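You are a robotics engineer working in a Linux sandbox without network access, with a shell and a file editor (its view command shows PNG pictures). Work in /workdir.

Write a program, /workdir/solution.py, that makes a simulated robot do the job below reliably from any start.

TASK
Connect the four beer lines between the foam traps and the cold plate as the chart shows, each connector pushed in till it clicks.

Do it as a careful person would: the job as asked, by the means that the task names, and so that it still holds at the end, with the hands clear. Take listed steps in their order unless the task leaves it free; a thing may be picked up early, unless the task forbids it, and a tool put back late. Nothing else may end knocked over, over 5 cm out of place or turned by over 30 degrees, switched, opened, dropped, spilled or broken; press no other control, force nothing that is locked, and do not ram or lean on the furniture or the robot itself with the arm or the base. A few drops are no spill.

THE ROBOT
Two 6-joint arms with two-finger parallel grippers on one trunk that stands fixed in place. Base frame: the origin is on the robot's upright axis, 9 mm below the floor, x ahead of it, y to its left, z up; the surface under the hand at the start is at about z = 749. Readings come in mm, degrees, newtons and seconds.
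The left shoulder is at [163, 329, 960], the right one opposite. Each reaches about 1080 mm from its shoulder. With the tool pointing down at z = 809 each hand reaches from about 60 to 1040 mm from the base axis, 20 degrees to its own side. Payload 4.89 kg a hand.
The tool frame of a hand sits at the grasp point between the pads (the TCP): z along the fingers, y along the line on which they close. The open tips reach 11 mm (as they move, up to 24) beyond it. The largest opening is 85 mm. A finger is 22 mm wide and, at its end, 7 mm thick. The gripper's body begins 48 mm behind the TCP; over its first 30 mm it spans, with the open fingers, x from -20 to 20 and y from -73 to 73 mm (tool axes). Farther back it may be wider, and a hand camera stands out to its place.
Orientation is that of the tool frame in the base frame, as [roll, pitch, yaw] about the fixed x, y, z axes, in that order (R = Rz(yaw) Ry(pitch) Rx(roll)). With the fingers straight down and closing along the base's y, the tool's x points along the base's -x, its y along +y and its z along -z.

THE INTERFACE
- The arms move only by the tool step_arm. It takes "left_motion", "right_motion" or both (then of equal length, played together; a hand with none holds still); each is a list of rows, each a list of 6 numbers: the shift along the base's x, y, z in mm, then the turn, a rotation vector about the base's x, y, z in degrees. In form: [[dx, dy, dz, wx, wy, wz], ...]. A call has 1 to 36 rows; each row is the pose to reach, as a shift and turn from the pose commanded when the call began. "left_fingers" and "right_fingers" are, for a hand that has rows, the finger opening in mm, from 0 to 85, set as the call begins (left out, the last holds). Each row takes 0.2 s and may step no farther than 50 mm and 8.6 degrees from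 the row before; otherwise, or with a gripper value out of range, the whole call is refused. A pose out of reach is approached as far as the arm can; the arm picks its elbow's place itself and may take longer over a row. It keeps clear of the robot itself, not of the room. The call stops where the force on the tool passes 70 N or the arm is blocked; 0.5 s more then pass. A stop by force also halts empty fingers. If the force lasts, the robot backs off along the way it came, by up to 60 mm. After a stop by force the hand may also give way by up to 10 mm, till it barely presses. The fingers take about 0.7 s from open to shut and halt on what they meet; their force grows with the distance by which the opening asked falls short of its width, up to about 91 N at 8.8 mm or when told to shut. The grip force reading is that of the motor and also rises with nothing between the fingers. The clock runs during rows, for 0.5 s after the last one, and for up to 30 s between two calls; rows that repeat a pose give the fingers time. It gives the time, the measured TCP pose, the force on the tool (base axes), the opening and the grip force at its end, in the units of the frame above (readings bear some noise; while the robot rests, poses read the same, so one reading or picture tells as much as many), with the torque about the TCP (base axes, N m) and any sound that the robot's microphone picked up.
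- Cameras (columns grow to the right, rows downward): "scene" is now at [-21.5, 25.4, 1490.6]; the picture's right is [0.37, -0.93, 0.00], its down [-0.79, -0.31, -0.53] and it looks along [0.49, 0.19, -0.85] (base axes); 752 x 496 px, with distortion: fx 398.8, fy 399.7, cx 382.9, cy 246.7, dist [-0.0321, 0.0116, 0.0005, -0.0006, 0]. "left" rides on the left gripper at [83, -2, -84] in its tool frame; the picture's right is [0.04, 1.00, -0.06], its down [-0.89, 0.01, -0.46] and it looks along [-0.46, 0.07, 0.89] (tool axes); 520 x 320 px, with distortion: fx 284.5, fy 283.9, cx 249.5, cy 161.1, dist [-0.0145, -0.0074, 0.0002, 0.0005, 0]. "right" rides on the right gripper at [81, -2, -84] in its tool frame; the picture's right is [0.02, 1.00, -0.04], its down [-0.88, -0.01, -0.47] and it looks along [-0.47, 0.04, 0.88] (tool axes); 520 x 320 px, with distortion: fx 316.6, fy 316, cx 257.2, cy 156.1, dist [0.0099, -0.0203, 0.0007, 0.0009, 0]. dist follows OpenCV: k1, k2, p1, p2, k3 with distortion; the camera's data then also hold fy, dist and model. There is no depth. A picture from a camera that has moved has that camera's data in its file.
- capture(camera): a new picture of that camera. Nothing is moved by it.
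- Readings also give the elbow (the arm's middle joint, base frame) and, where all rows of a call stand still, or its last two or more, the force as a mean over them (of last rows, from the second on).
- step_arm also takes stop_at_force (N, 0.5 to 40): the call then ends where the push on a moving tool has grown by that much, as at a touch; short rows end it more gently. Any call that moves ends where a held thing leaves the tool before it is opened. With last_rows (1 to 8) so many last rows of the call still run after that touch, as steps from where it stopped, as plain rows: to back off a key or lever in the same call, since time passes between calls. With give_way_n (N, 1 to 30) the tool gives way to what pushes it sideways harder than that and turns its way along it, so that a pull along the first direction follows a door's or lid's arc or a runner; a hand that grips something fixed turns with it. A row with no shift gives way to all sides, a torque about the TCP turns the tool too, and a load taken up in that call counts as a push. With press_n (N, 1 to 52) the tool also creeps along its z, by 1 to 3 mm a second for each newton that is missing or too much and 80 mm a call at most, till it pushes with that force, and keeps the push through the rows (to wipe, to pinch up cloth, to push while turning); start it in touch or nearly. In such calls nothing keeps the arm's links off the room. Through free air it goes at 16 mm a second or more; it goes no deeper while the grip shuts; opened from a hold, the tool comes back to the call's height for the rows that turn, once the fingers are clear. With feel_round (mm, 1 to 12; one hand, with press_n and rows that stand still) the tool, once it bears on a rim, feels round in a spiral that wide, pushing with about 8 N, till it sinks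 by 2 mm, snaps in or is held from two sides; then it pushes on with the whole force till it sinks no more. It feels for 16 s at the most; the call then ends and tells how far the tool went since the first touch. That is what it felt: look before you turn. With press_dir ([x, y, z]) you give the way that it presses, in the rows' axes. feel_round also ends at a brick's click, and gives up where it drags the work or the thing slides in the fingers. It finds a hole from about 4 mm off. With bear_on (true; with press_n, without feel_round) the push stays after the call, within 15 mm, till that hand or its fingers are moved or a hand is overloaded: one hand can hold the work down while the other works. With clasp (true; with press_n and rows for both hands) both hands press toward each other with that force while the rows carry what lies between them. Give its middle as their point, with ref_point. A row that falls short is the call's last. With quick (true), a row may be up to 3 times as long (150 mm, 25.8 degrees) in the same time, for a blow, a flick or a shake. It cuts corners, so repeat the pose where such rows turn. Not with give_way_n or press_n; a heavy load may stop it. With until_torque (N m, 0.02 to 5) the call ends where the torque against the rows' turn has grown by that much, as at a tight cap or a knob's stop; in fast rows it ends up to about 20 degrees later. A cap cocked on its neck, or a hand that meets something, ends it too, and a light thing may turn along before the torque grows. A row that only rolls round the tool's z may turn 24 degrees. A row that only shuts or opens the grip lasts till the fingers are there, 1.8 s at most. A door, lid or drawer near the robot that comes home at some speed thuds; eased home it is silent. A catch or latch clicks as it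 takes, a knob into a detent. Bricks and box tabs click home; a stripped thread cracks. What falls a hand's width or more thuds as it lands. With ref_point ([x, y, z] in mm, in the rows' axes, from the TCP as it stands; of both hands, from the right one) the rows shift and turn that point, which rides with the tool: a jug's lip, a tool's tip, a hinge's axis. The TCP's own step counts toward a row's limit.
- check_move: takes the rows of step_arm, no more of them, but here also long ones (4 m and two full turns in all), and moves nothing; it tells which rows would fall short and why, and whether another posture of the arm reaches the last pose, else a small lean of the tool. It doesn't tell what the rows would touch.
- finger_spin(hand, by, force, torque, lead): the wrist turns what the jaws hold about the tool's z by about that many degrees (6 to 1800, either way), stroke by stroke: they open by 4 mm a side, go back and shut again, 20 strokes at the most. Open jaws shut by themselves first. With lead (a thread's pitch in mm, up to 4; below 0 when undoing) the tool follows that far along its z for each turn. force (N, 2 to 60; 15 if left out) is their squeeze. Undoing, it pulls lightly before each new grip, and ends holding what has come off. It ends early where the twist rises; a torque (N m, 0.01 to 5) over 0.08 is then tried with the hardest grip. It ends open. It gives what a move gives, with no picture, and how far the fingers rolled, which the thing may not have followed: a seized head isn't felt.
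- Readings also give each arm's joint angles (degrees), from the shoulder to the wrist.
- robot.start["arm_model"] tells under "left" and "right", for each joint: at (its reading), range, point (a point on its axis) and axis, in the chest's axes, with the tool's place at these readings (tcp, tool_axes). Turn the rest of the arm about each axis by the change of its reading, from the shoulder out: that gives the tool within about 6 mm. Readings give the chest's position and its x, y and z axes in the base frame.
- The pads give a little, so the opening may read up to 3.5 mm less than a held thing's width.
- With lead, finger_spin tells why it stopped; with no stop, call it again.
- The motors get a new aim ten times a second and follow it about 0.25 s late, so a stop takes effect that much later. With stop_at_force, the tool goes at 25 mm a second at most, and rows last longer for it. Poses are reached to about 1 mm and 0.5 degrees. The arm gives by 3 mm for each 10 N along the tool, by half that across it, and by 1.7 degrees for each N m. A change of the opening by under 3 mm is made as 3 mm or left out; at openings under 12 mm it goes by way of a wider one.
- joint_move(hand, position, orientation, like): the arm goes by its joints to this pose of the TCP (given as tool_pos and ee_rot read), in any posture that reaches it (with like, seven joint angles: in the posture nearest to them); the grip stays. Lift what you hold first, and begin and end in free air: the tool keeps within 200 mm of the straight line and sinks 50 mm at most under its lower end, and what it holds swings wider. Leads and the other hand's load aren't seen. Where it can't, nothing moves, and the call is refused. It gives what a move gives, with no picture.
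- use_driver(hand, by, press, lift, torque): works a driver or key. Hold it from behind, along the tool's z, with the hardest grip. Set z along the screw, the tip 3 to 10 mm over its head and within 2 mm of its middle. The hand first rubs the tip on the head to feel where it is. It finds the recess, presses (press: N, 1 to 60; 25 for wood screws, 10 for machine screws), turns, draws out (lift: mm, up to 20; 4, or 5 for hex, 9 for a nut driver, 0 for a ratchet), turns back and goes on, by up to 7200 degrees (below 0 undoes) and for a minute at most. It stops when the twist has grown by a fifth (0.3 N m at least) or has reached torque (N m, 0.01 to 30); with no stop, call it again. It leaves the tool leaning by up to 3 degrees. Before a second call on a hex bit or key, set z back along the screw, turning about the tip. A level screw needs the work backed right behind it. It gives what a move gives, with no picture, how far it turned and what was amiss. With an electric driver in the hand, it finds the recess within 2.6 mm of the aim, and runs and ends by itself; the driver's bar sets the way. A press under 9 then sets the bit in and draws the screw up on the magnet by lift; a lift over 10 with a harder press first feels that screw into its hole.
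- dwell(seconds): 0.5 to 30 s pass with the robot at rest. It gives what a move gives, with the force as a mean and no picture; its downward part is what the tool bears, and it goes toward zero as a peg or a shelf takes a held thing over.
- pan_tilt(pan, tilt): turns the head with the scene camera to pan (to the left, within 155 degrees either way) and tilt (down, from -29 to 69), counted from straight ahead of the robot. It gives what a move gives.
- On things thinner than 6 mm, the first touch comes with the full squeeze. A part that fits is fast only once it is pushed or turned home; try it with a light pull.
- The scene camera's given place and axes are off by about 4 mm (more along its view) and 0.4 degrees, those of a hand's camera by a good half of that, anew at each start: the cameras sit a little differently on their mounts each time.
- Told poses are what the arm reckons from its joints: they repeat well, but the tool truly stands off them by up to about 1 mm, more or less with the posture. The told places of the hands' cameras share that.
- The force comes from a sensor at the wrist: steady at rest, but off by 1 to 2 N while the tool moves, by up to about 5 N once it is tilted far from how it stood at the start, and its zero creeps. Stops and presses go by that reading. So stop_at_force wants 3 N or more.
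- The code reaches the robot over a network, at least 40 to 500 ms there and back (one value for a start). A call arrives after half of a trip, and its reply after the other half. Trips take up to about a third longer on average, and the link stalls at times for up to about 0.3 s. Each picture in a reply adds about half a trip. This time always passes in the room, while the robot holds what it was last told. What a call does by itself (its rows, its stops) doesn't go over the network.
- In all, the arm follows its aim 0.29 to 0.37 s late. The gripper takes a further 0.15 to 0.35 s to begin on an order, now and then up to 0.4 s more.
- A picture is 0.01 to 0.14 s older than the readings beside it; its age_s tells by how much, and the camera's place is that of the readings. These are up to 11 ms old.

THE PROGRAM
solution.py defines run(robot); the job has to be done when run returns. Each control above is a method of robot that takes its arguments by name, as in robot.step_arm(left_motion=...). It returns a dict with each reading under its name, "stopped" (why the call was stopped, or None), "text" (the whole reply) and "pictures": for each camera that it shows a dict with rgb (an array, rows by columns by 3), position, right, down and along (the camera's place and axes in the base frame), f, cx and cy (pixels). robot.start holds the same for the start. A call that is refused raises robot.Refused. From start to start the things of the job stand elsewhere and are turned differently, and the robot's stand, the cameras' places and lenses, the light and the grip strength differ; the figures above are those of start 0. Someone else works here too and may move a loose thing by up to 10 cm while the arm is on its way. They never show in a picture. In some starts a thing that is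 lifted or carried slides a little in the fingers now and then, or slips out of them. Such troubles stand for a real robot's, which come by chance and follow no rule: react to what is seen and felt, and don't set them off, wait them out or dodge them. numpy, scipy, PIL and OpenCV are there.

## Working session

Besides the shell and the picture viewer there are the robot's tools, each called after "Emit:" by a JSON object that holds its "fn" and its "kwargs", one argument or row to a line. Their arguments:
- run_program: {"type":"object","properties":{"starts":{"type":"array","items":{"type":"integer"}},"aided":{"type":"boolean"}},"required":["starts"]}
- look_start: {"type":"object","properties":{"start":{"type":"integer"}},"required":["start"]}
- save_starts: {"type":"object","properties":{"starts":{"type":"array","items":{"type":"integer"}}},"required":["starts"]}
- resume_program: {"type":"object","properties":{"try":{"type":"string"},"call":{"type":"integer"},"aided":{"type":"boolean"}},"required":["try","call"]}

Start 0 reads:
t: 0.0
left_tool_pos: [377.5, 576.8, 1096.5]
left_ee_rot: [180.0, 0.1, 180.0]
left_ft_force: [0.0, 0.0, 0.0]
left_wrist_torque: [0.0, 0.0, 0.0]
left_finger_gap: 85.3
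left_grasp_force: 0.0
left_joint angles: [-48.5, -22.7, 0.0, 114.7, 92.1, 90.0, -48.5]
left_elbow: [-44.0, 292.1, 1351.9]
right_tool_pos: [472.2, 43.2, 1082.8]
right_ee_rot: [-180.0, 0.0, -180.0]
right_ft_force: [0.0, 0.0, 0.0]
right_wrist_torque: [0.0, 0.0, 0.0]
right_finger_gap: 85.3
right_grasp_force: 0.1
right_joint angles: [35.9, 15.8, 0.0, 80.6, 96.5, 90.0, 35.9]
right_elbow: [149.9, -346.1, 1369.0]
chest position: [-0.0, -0.2, 960.0]
chest axes: [[1.0, 0.0, 0.0], [0.0, 1.0, 0.0], [0.0, 0.0, 1.0]]
head pan, tilt: [21.5, 58.2]
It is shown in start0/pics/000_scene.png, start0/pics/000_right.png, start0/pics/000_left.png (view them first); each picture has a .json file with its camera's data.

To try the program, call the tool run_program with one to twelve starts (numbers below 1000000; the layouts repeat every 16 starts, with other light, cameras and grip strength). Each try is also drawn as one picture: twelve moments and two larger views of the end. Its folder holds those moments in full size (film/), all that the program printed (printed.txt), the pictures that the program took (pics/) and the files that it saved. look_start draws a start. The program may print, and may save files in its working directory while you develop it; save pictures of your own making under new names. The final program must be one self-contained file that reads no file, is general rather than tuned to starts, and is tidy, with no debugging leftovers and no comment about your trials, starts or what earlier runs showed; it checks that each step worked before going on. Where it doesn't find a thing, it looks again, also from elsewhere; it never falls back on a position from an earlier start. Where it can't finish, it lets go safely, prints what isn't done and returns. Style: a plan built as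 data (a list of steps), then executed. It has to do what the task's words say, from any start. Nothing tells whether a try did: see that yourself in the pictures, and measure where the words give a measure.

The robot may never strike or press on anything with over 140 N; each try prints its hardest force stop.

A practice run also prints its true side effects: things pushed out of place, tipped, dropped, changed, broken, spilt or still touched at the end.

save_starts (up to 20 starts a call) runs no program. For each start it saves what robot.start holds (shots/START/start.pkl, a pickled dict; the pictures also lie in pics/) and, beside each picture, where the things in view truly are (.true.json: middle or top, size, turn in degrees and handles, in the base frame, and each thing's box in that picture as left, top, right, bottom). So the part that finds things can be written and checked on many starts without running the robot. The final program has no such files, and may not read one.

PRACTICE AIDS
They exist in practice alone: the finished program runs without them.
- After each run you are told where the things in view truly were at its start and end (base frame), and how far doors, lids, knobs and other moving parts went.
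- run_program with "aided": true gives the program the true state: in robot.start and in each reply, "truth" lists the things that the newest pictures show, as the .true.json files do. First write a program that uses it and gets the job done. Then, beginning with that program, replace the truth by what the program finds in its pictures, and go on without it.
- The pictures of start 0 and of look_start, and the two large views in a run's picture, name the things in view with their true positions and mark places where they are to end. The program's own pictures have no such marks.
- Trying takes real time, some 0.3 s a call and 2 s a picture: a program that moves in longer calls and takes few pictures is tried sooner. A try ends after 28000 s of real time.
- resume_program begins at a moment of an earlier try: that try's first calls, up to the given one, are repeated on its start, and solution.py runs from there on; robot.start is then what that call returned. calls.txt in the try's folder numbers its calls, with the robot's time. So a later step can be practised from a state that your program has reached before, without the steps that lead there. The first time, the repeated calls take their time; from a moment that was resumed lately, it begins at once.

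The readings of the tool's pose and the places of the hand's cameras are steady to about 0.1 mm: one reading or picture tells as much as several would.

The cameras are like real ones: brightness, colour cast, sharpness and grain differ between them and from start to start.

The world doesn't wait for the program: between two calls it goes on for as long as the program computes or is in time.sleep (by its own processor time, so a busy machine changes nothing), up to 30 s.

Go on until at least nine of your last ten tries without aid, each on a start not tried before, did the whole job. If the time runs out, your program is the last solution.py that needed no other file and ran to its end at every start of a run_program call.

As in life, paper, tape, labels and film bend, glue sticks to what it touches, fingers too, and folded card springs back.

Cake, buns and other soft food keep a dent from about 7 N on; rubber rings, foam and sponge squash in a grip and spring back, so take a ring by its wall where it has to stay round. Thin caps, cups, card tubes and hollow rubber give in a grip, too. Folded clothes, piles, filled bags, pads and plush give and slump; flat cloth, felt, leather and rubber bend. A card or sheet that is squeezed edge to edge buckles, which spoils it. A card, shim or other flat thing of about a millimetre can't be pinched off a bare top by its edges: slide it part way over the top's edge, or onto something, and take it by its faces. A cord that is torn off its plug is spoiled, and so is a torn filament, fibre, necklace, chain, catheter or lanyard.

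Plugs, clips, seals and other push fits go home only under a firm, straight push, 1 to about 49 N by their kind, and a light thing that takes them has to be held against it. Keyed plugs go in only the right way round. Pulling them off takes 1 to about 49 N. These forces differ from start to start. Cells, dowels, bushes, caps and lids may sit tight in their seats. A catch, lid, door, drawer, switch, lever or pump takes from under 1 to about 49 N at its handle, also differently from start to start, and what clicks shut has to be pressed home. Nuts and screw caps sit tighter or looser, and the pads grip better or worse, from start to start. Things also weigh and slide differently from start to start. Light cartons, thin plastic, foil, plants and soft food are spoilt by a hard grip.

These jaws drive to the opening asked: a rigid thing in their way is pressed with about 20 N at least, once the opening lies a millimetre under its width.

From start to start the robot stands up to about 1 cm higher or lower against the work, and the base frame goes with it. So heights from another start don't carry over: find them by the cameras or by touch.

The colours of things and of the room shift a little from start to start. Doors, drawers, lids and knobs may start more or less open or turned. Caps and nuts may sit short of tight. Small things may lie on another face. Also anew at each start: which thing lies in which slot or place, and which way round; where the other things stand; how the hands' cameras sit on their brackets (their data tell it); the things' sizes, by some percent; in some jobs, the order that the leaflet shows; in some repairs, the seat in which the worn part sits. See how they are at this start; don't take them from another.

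```bash
cd /workdir; ls -laR . | head -50; for f in start0/pics/*.json; do echo $f; cat $f; echo; done; nproc; free -g; python3 -V
```

```text
.:
total 16
drwxr-xr-x  4 agent agent 4096 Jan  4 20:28 .
drwxr-xr-x 22 root  root  4096 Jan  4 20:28 ..
drwxr-xr-x  2 agent agent 4096 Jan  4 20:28 pics
drwxr-xr-x  3 agent agent 4096 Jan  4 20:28 start0

./pics:
total 8
drwxr-xr-x 2 agent agent 4096 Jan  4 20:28 .
drwxr-xr-x 4 agent agent 4096 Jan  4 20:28 ..

./start0:
total 12
drwxr-xr-x 3 agent agent 4096 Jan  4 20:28 .
drwxr-xr-x 4 agent agent 4096 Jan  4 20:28 ..
drwxr-xr-x 2 agent agent 4096 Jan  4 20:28 pics

./start0/pics:
total 1060
drwxr-xr-x 2 agent agent   4096 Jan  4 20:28 .
drwxr-xr-x 3 agent agent   4096 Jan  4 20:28 ..
-rw-r--r-- 1 agent agent    274 Jan  1  1970 000_left.json
-rw-r--r-- 1 agent agent 240975 Jan  1  1970 000_left.png
-rw-r--r-- 1 agent agent    273 Jan  1  1970 000_right.json
-rw-r--r-- 1 agent agent 239205 Jan  1  1970 000_right.png
-rw-r--r-- 1 agent agent    274 Jan  1  1970 000_scene.json
-rw-r--r-- 1 agent agent 578807 Jan  1  1970 000_scene.png
start0/pics/000_left.json
{"position": [294.4, 574.2, 1180.0], "right": [-0.042, 0.9975, 0.0575], "down": [0.8883, 0.0108, 0.4591], "along": [0.4574, 0.0703, -0.8865], "f": 284.5, "cx": 249.5, "cy": 161.1, "fy": 283.9, "dist": [-0.0145, -0.0074, 0.0002, 0.0005, 0], "model": "radial", "age_s": 0.028}
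start0/pics/000_right.json
{"position": [391.0, 41.9, 1167.1], "right": [-0.0163, 0.999, 0.0425], "down": [0.8828, -0.0056, 0.4696], "along": [0.4694, 0.0453, -0.8819], "f": 316.6, "cx": 257.2, "cy": 156.1, "fy": 316.0, "dist": [0.0099, -0.0203, 0.0007, 0.0009, 0], "model": "radial", "age_s": 0.031}
start0/pics/000_scene.json
{"position": [-21.5, 25.4, 1490.6], "right": [0.3663, -0.9305, 0.0], "down": [-0.7911, -0.3115, -0.5265], "along": [0.4899, 0.1929, -0.8502], "f": 398.8, "cx": 382.9, "cy": 246.7, "fy": 399.7, "dist": [-0.0321, 0.0116, 0.0005, -0.0006, 0], "model": "radial", "age_s": 0.038}
2
               total        used        free      shared  buff/cache   available
Mem:               3           0           3           0           0           3
Swap:              0           0           0
Python 3.13.15
```

View /workdir/start0/pics/000_scene.png

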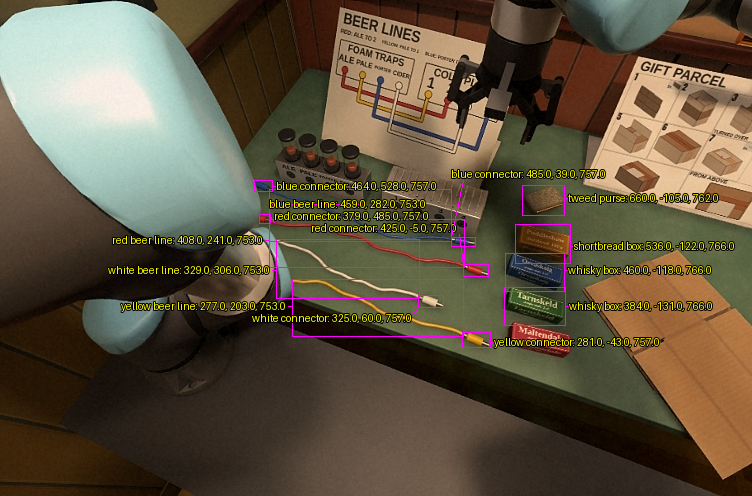

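View /workdir/start0/pics/000_right.png

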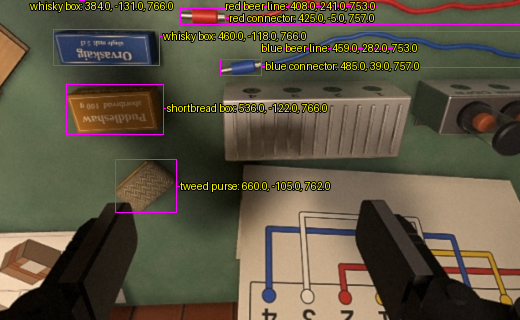

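View /workdir/start0/pics/000_left.png

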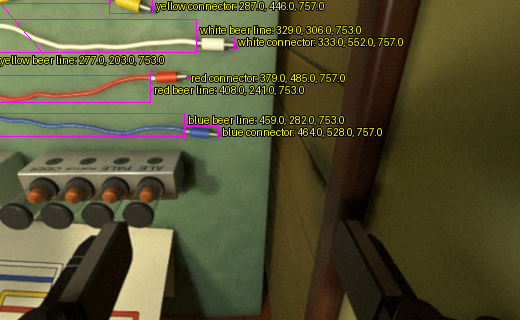

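Emit:
{"fn": "save_starts", "kwargs": {
  "starts": [0,1,2,3,4,5,6,7,8,9,10,11,12,13,14,15,16,17,18,19]
}}

```text
shots/0: start.pkl, pics/000_scene.true.json, pics/000_right.true.json, pics/000_left.true.json
shots/1: start.pkl, pics/000_scene.true.json, pics/000_right.true.json, pics/000_left.true.json
shots/2: start.pkl, pics/000_scene.true.json, pics/000_right.true.json, pics/000_left.true.json
shots/3: start.pkl, pics/000_scene.true.json, pics/000_right.true.json, pics/000_left.true.json
shots/4: start.pkl, 
shots/5: start.pkl, pics/000_scene.true.json, pics/000_right.true.json, pics/000_left.true.json
shots/6: start.pkl, 
shots/7: start.pkl, pics/000_scene.true.json, pics/000_right.true.json, pics/000_left.true.json
shots/8: start.pkl, pics/000_scene.true.json, pics/000_right.true.json, pics/000_left.true.json
shots/9: start.pkl, pics/000_scene.true.json, pics/000_right.true.json, pics/000_left.true.json
start 10: the simulator could not run this start; take another
shots/11: start.pkl, pics/000_scene.true.json, pics/000_right.true.json, pics/000_left.true.json
shots/12: start.pkl, pics/000_scene.true.json, pics/000_right.true.json, pics/000_left.true.json
shots/13: start.pkl, pics/000_scene.true.json, pics/000_right.true.json, pics/000_left.true.json
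shots/14: start.pkl, pics/000_scene.true.json, pics/000_right.true.json, pics/000_left.true.json
shots/15: start.pkl, pics/000_scene.true.json, pics/000_right.true.json, pics/000_left.true.json
shots/16: start.pkl, pics/000_scene.true.json, pics/000_right.true.json, pics/000_left.true.json
shots/17: start.pkl, pics/000_scene.true.json, pics/000_right.true.json, pics/000_left.true.json
shots/18: start.pkl, pics/000_scene.true.json, pics/000_right.true.json, pics/000_left.true.json
shots/19: start.pkl, pics/000_scene.true.json, pics/000_right.true.json, pics/000_left.true.json
```

```bash
cd /workdir; ls -R shots/0 shots/4; cat shots/0/pics/000_scene.true.json; echo; python3 -c "
import pickle
s=pickle.load(open('shots/0/start.pkl','rb'))
for k,v in s.items():
    if k=='pictures':
        for c,p in v.items():
            print(c,{a:(b if a!='rgb' else b.shape) for a,b in p.items()})
    else: print(k,repr(v))
"; pip list 2>/dev/null; fc-list | head -30
```

```text
shots/0:
pics
start.pkl

shots/0/pics:
000_left.json
000_left.png
000_left.true.json
000_right.json
000_right.png
000_right.true.json
000_scene.json
000_scene.png
000_scene.true.json

shots/4:
pics
start.pkl

shots/4/pics:
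000_left.json
000_left.png
000_right.json
000_right.png
000_scene.json
000_scene.png
{"time_s": 0.0, "things": [{"name": "red beer line", "centre": [408.0, 241.0, 753.0], "corners": [[381.0, 462.0, 757.0], [426.0, 18.0, 757.0], [426.0, 18.0, 757.0], [381.0, 462.0, 757.0]], "top_z": 757.0, "box": [269, 219, 464, 267]}, {"name": "red connector", "centre": [379.0, 485.0, 757.0], "size": [16.0, 16.0, 52.0], "yaw": -173.0, "tilt": 90, "foot_top_z": [749.0, 765.0], "box": [259, 214, 270, 223]}, {"name": "red connector", "centre": [425.0, -5.0, 757.0], "size": [16.0, 16.0, 52.0], "yaw": 179.0, "tilt": 90, "foot_top_z": [749.0, 765.0], "box": [463, 264, 488, 276]}, {"name": "yellow beer line", "centre": [277.0, 203.0, 753.0], "corners": [[281.0, 423.0, 757.0], [282.0, -19.0, 757.0], [282.0, -19.0, 757.0], [281.0, 423.0, 757.0]], "top_z": 757.0, "box": [292, 279, 463, 336]}, {"name": "yellow connector", "centre": [287.0, 446.0, 757.0], "size": [16.0, 16.0, 52.0], "yaw": -16.0, "tilt": 90, "foot_top_z": [749.0, 765.0]}, {"name": "yellow connector", "centre": [281.0, -43.0, 757.0], "size": [16.0, 16.0, 52.0], "yaw": 178.0, "tilt": 90, "foot_top_z": [749.0, 765.0], "box": [462, 332, 490, 347]}, {"name": "blue beer line", "centre": [459.0, 282.0, 753.0], "corners": [[461.0, 505.0, 757.0], [481.0, 63.0, 757.0], [481.0, 63.0, 757.0], [461.0, 505.0, 757.0]], "top_z": 757.0, "box": [269, 189, 451, 241]}, {"name": "blue connector", "centre": [464.0, 528.0, 757.0], "size": [16.0, 16.0, 52.0], "yaw": 175.0, "tilt": 90, "foot_top_z": [749.0, 765.0], "box": [254, 180, 272, 191]}, {"name": "blue connector", "centre": [485.0, 39.0, 757.0], "size": [16.0, 16.0, 52.0], "yaw": -33.0, "tilt": 90, "foot_top_z": [749.0, 765.0], "box": [451, 237, 475, 246]}, {"name": "white beer line", "centre": [329.0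, 306.0, 753.0], "corners": [[325.0, 84.0, 757.0], [325.0, 84.0, 757.0], [333.0, 528.0, 757.0], [333.0, 528.0, 757.0]], "top_z": 757.0, "box": [276, 239, 419, 298]}, {"name": "white connector", "centre": [333.0, 552.0, 757.0], "size": [16.0, 16.0, 52.0], "yaw": 180.0, "tilt": 90, "foot_top_z": [749.0, 765.0]}, {"name": "white connector", "centre": [325.0, 60.0, 757.0], "size": [16.0, 16.0, 52.0], "yaw": -4.0, "tilt": 90, "foot_top_z": [749.0, 765.0], "box": [418, 295, 443, 307]}, {"name": "whisky box", "centre": [460.0, -118.0, 766.0], "size": [105.0, 34.0, 34.0], "yaw": -91.0, "tilt": 0, "foot_top_z": [749.0, 784.0], "box": [505, 253, 564, 291]}, {"name": "shortbread box", "centre": [536.0, -122.0, 766.0], "size": [102.0, 51.0, 34.0], "yaw": -87.0, "tilt": 0, "foot_top_z": [749.0, 784.0], "box": [515, 224, 570, 263]}, {"name": "whisky box", "centre": [384.0, -131.0, 766.0], "size": [105.0, 34.0, 34.0], "yaw": -87.0, "tilt": 0, "foot_top_z": [749.0, 784.0], "box": [504, 287, 565, 325]}, {"name": "tweed purse", "centre": [660.0, -105.0, 762.0], "corners": [[613.0, -91.0, 750.0], [669.0, -153.0, 750.0], [707.0, -119.0, 750.0], [652.0, -57.0, 750.0]], "top_z": 774.0, "box": [522, 185, 564, 215]}]}
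stopped None
text 't: 0.0\nleft_tool_pos: [377.5, 576.8, 1096.5]\nleft_ee_rot: [180.0, 0.1, 180.0]\nleft_ft_force: [0.0, 0.0, 0.0]\nleft_wrist_torque: [0.0, 0.0, 0.0]\nleft_finger_gap: 85.3\nleft_grasp_force: 0.0\nleft_joint angles: [-48.5, -22.7, 0.0, 114.7, 92.1, 90.0, -48.5]\nleft_elbow: [-44.0, 292.1, 1351.9]\nright_tool_pos: [472.2, 43.2, 1082.8]\nright_ee_rot: [-180.0, 0.0, -180.0]\nright_ft_force: [0.0, 0.0, 0.0]\nright_wrist_torque: [0.0, 0.0, 0.0]\nright_finger_gap: 85.3\nright_grasp_force: 0.1\nright_joint angles: [35.9, 15.8, 0.0, 80.6, 96.5, 90.0, 35.9]\nright_elbow: [149.9, -346.1, 1369.0]\nchest position: [-0.0, -0.2, 960.0]\nchest axes: [[1.0, 0.0, 0.0], [0.0, 1.0, 0.0], [0.0, 0.0, 1.0]]\nhead pan, tilt: [21.5, 58.2]'
t 0.0
left_tool_pos [377.5, 576.8, 1096.5]
left_ee_rot [180.0, 0.1, 180.0]
left_ft_force [0.0, 0.0, 0.0]
left_wrist_torque [0.0, 0.0, 0.0]
left_finger_gap 85.3
left_grasp_force 0.0
left_joint angles [-48.5, -22.7, 0.0, 114.7, 92.1, 90.0, -48.5]
left_elbow [-44.0, 292.1, 1351.9]
right_tool_pos [472.2, 43.2, 1082.8]
right_ee_rot [-180.0, 0.0, -180.0]
right_ft_force [0.0, 0.0, 0.0]
right_wrist_torque [0.0, 0.0, 0.0]
right_finger_gap 85.3
right_grasp_force 0.1
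right_joint angles [35.9, 15.8, 0.0, 80.6, 96.5, 90.0, 35.9]
right_elbow [149.9, -346.1, 1369.0]
chest position [-0.0, -0.2, 960.0]
chest axes [[1.0, 0.0, 0.0], [0.0, 1.0, 0.0], [0.0, 0.0, 1.0]]
head pan, tilt [21.5, 58.2]
scene {'position': array([ -21.5,   25.4, 1490.6]), 'right': array([ 0.3663, -0.9305,  0.    ]), 'down': array([-0.7911, -0.3115, -0.5265]), 'along': array([ 0.4899,  0.1929, -0.8502]), 'f': 398.8, 'cx': 382.9, 'cy': 246.7, 'fy': 399.7, 'dist': array([-0.0321,  0.0116,  0.0005, -0.0006,  0.    ]), 'model': 'radial', 'age_s': 0.038, 'rgb': (496, 752, 3)}
right {'position': array([ 391. ,   41.9, 1167.1]), 'right': array([-0.0163,  0.999 ,  0.0425]), 'down': array([ 0.8828, -0.0056,  0.4696]), 'along': array([ 0.4694,  0.0453, -0.8819]), 'f': 316.6, 'cx': 257.2, 'cy': 156.1, 'fy': 316.0, 'dist': array([ 0.0099, -0.0203,  0.0007,  0.0009,  0.    ]), 'model': 'radial', 'age_s': 0.031, 'rgb': (320, 520, 3)}
left {'position': array([ 294.4,  574.2, 1180. ]), 'right': array([-0.042 ,  0.9975,  0.0575]), 'down': array([0.8883, 0.0108, 0.4591]), 'along': array([ 0.4574,  0.0703, -0.8865]), 'f': 284.5, 'cx': 249.5, 'cy': 161.1, 'fy': 283.9, 'dist': array([-0.0145, -0.0074,  0.0002,  0.0005,  0.    ]), 'model': 'radial', 'age_s': 0.028, 'rgb': (320, 520, 3)}
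arm_model {'left': {'at': [-48.52, -22.74, 0.0, 114.74, 92.06, 89.98, -48.52], 'range': [[-170.0, 170.0], [-95.0, 112.0], [0.0, 0.0], [2.0, 164.0], [-66.0, 273.0], [-170.0, 170.0], [-175.0, 175.0]], 'point': [[60.0, 420.0, 0.0], [163.4, 328.6, 0.0], [163.4, 328.6, 0.0], [-43.6, 292.3, 392.0], [215.9, 585.8, 378.3], [311.1, 501.6, 378.3], [377.4, 576.6, 278.4]], 'axis': [[0.0, 0.0, -1.0], [-0.7491, 0.6624, 0.0], [0.0, 0.0, 0.0], [-0.7491, 0.6624, 0.0], [0.7491, -0.6624, 0.0], [0.6624, 0.7491, 0.0012], [-0.001, -0.0007, 1.0]], 'slides': [False, False, False, False, False, False, False], 'tcp': [377.6, 576.7, 136.4], 'tool_axes': [[-1.0, 0.0, -0.001], [0.0, 1.0, 0.0007], [0.001, 0.0007, -1.0]]}, 'right': {'at': [35.86, 15.82, 0.0, 80.6, 96.45, 89.99, 35.85], 'range': [[-170.0, 170.0], [-95.0, 112.0], [0.0, 0.0], [2.0, 164.0], [-66.0, 273.0], [-170.0, 170.0], [-175.0, 175.0]], 'point': [[60.0, -420.0, 0.0], [-20.8, -308.2, 0.0], [-20.8, -308.2, 0.0], [149.8, -346.4, 408.9], [465.5, -118.2, 365.0], [391.1, -15.3, 365.0], [472.2, 43.3, 265.1]], 'axis': [[0.0, 0.0, 1.0], [-0.5858, 0.8105, 0.0], [0.0, 0.0, 0.0], [-0.5858, 0.8105, 0.0], [0.5858, -0.8105, 0.0], [-0.8105, -0.5858, -0.0005], [0.0003, 0.0004, -1.0]], 'slides': [False, False, False, False, False, False, False], 'tcp': [472.3, 43.3, 123.0], 'tool_axes': [[-1.0, -0.0001, -0.0003], [-0.0001, 1.0, 0.0004], [0.0003, 0.0004, -1.0]]}}bash: fc-list: command not found
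```

```bash
cd /workdir; mkdir -p dev; cat > dev/mont.py <<'E'
import pickle,cv2,numpy as np,os
ids=[i for i in range(20) if os.path.exists(f'shots/{i}/start.pkl')]
ims=[]
for i in ids:
    s=pickle.load(open(f'shots/{i}/start.pkl','rb'))
    print(i,s['left_tool_pos'],s['right_tool_pos'],s['left_ee_rot'],s.get('head pan, tilt'),s['chest position'],list(s['pictures']), s['pictures']['scene']['f'], s['pictures']['scene']['rgb'].shape)
    im=s['pictures']['scene']['rgb'][:,:,::-1].copy()
    cv2.putText(im,str(i),(10,480),0,1,(255,255,255),2)
    ims.append(im)
for k in range(0,len(ims),4):
    g=ims[k:k+4]
    while len(g)<4: g.append(np.zeros_like(ims[0]))
    cv2.imwrite(f'dev/m{k//4}.png',np.vstack([np.hstack(g[:2]),np.hstack(g[2:])]))
E
python3 dev/mont.py
```

```text
0 [377.5, 576.8, 1096.5] [472.2, 43.2, 1082.8] [180.0, 0.1, 180.0] [21.5, 58.2] [-0.0, -0.2, 960.0] ['scene', 'right', 'left'] 398.8 (496, 752, 3)
1 [366.5, 424.2, 1018.6] [560.4, -3.9, 1044.2] [-180.0, 0.0, -180.0] [23.0, 62.8] [0.1, -0.2, 959.9] ['scene', 'right', 'left'] 334.8 (496, 752, 3)
2 [583.5, 338.2, 1039.5] [543.1, -138.8, 1061.0] [179.9, -0.1, 179.9] [4.9, 46.0] [-0.1, 0.0, 959.9] ['scene', 'right', 'left'] 396.0 (496, 752, 3)
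3 [630.9, 348.6, 1066.9] [623.9, -201.8, 1021.1] [-179.9, -0.1, 180.0] [4.7, 45.0] [0.0, -0.1, 960.0] ['scene', 'right', 'left'] 421.7 (496, 752, 3)
4 [443.9, 470.6, 1002.0] [559.4, 32.1, 1054.8] [179.9, 0.0, 180.0] [23.7, 58.3] [-0.0, -0.1, 960.1] ['scene', 'right', 'left'] 388.3 (496, 752, 3)
5 [637.1, 297.4, 1095.8] [621.7, -163.0, 1050.4] [180.0, -0.1, -180.0] [10.8, 52.8] [0.0, 0.0, 959.9] ['scene', 'right', 'left'] 341.0 (496, 752, 3)
6 [437.6, 476.6, 1054.2] [558.3, -39.7, 1021.5] [180.0, 0.1, -179.8] [21.0, 57.6] [0.1, 0.0, 960.0] ['scene', 'right', 'left'] 385.0 (496, 752, 3)
7 [397.7, 560.1, 1092.4] [559.9, 18.1, 1043.5] [-180.0, 0.1, 180.0] [32.6, 56.7] [0.0, 0.0, 959.9] ['scene', 'right', 'left'] 338.7 (496, 752, 3)
8 [481.1, 431.7, 1003.8] [470.5, 57.7, 1086.4] [180.0, 0.0, -180.0] [29.0, 64.5] [-0.0, -0.0, 960.0] ['scene', 'right', 'left'] 389.2 (496, 752, 3)
9 [553.4, 322.6, 1112.2] [620.4, -270.3, 1079.7] [180.0, 0.0, 179.9] [6.3, 44.5] [0.0, -0.1, 960.0] ['scene', 'right', 'left'] 322.4 (496, 752, 3)
11 [364.3, 564.0, 1127.2] [474.2, 19.6, 1101.0] [179.9, 0.0, 179.9] [28.5, 56.8] [-0.1, -0.2, 960.1] ['scene', 'right', 'left'] 379.6 (496, 752, 3)
12 [382.7, 409.0, 1057.0] [472.9, -34.4, 1102.5] [-180.0, -0.1, 179.9] [24.2, 59.1] [-0.1, -0.1, 960.0] ['scene', 'right', 'left'] 367.3 (496, 752, 3)
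13 [568.6, 314.1, 1080.6] [643.7, -186.7, 1037.5] [-180.0, -0.1, -180.0] [4.7, 47.8] [-0.0, 0.1, 959.9] ['scene', 'right', 'left'] 373.7 (496, 752, 3)
14 [446.9, 338.2, 1073.3] [528.0, -188.2, 1079.2] [-180.0, 0.0, 180.0] [-4.4, 34.4] [0.1, -0.0, 960.0] ['scene', 'right', 'left'] 335.7 (496, 752, 3)
15 [483.4, 429.7, 1024.1] [560.2, 15.3, 1075.4] [-180.0, 0.0, 180.0] [23.3, 58.2] [0.0, -0.1, 960.0] ['scene', 'right', 'left'] 316.9 (496, 752, 3)
16 [374.1, 417.4, 1104.1] [381.7, 71.6, 1078.9] [-180.0, 0.0, -179.9] [31.5, 59.9] [0.2, -0.0, 960.0] ['scene', 'right', 'left'] 373.3 (496, 752, 3)
17 [404.0, 435.5, 1043.6] [559.3, 33.6, 1076.1] [180.0, 0.0, 180.0] [27.2, 62.9] [-0.1, -0.2, 960.0] ['scene', 'right', 'left'] 324.0 (496, 752, 3)
18 [565.1, 220.7, 1021.8] [657.4, -280.2, 1057.2] [-179.9, 0.1, 179.9] [1.9, 44.7] [-0.0, 0.2, 959.9] ['scene', 'right', 'left'] 341.0 (496, 752, 3)
19 [676.3, 242.6, 1030.9] [687.8, -267.7, 1009.4] [180.0, 0.0, 179.9] [6.3, 46.0] [0.1, -0.1, 959.9] ['scene', 'right', 'left'] 329.5 (496, 752, 3)
```

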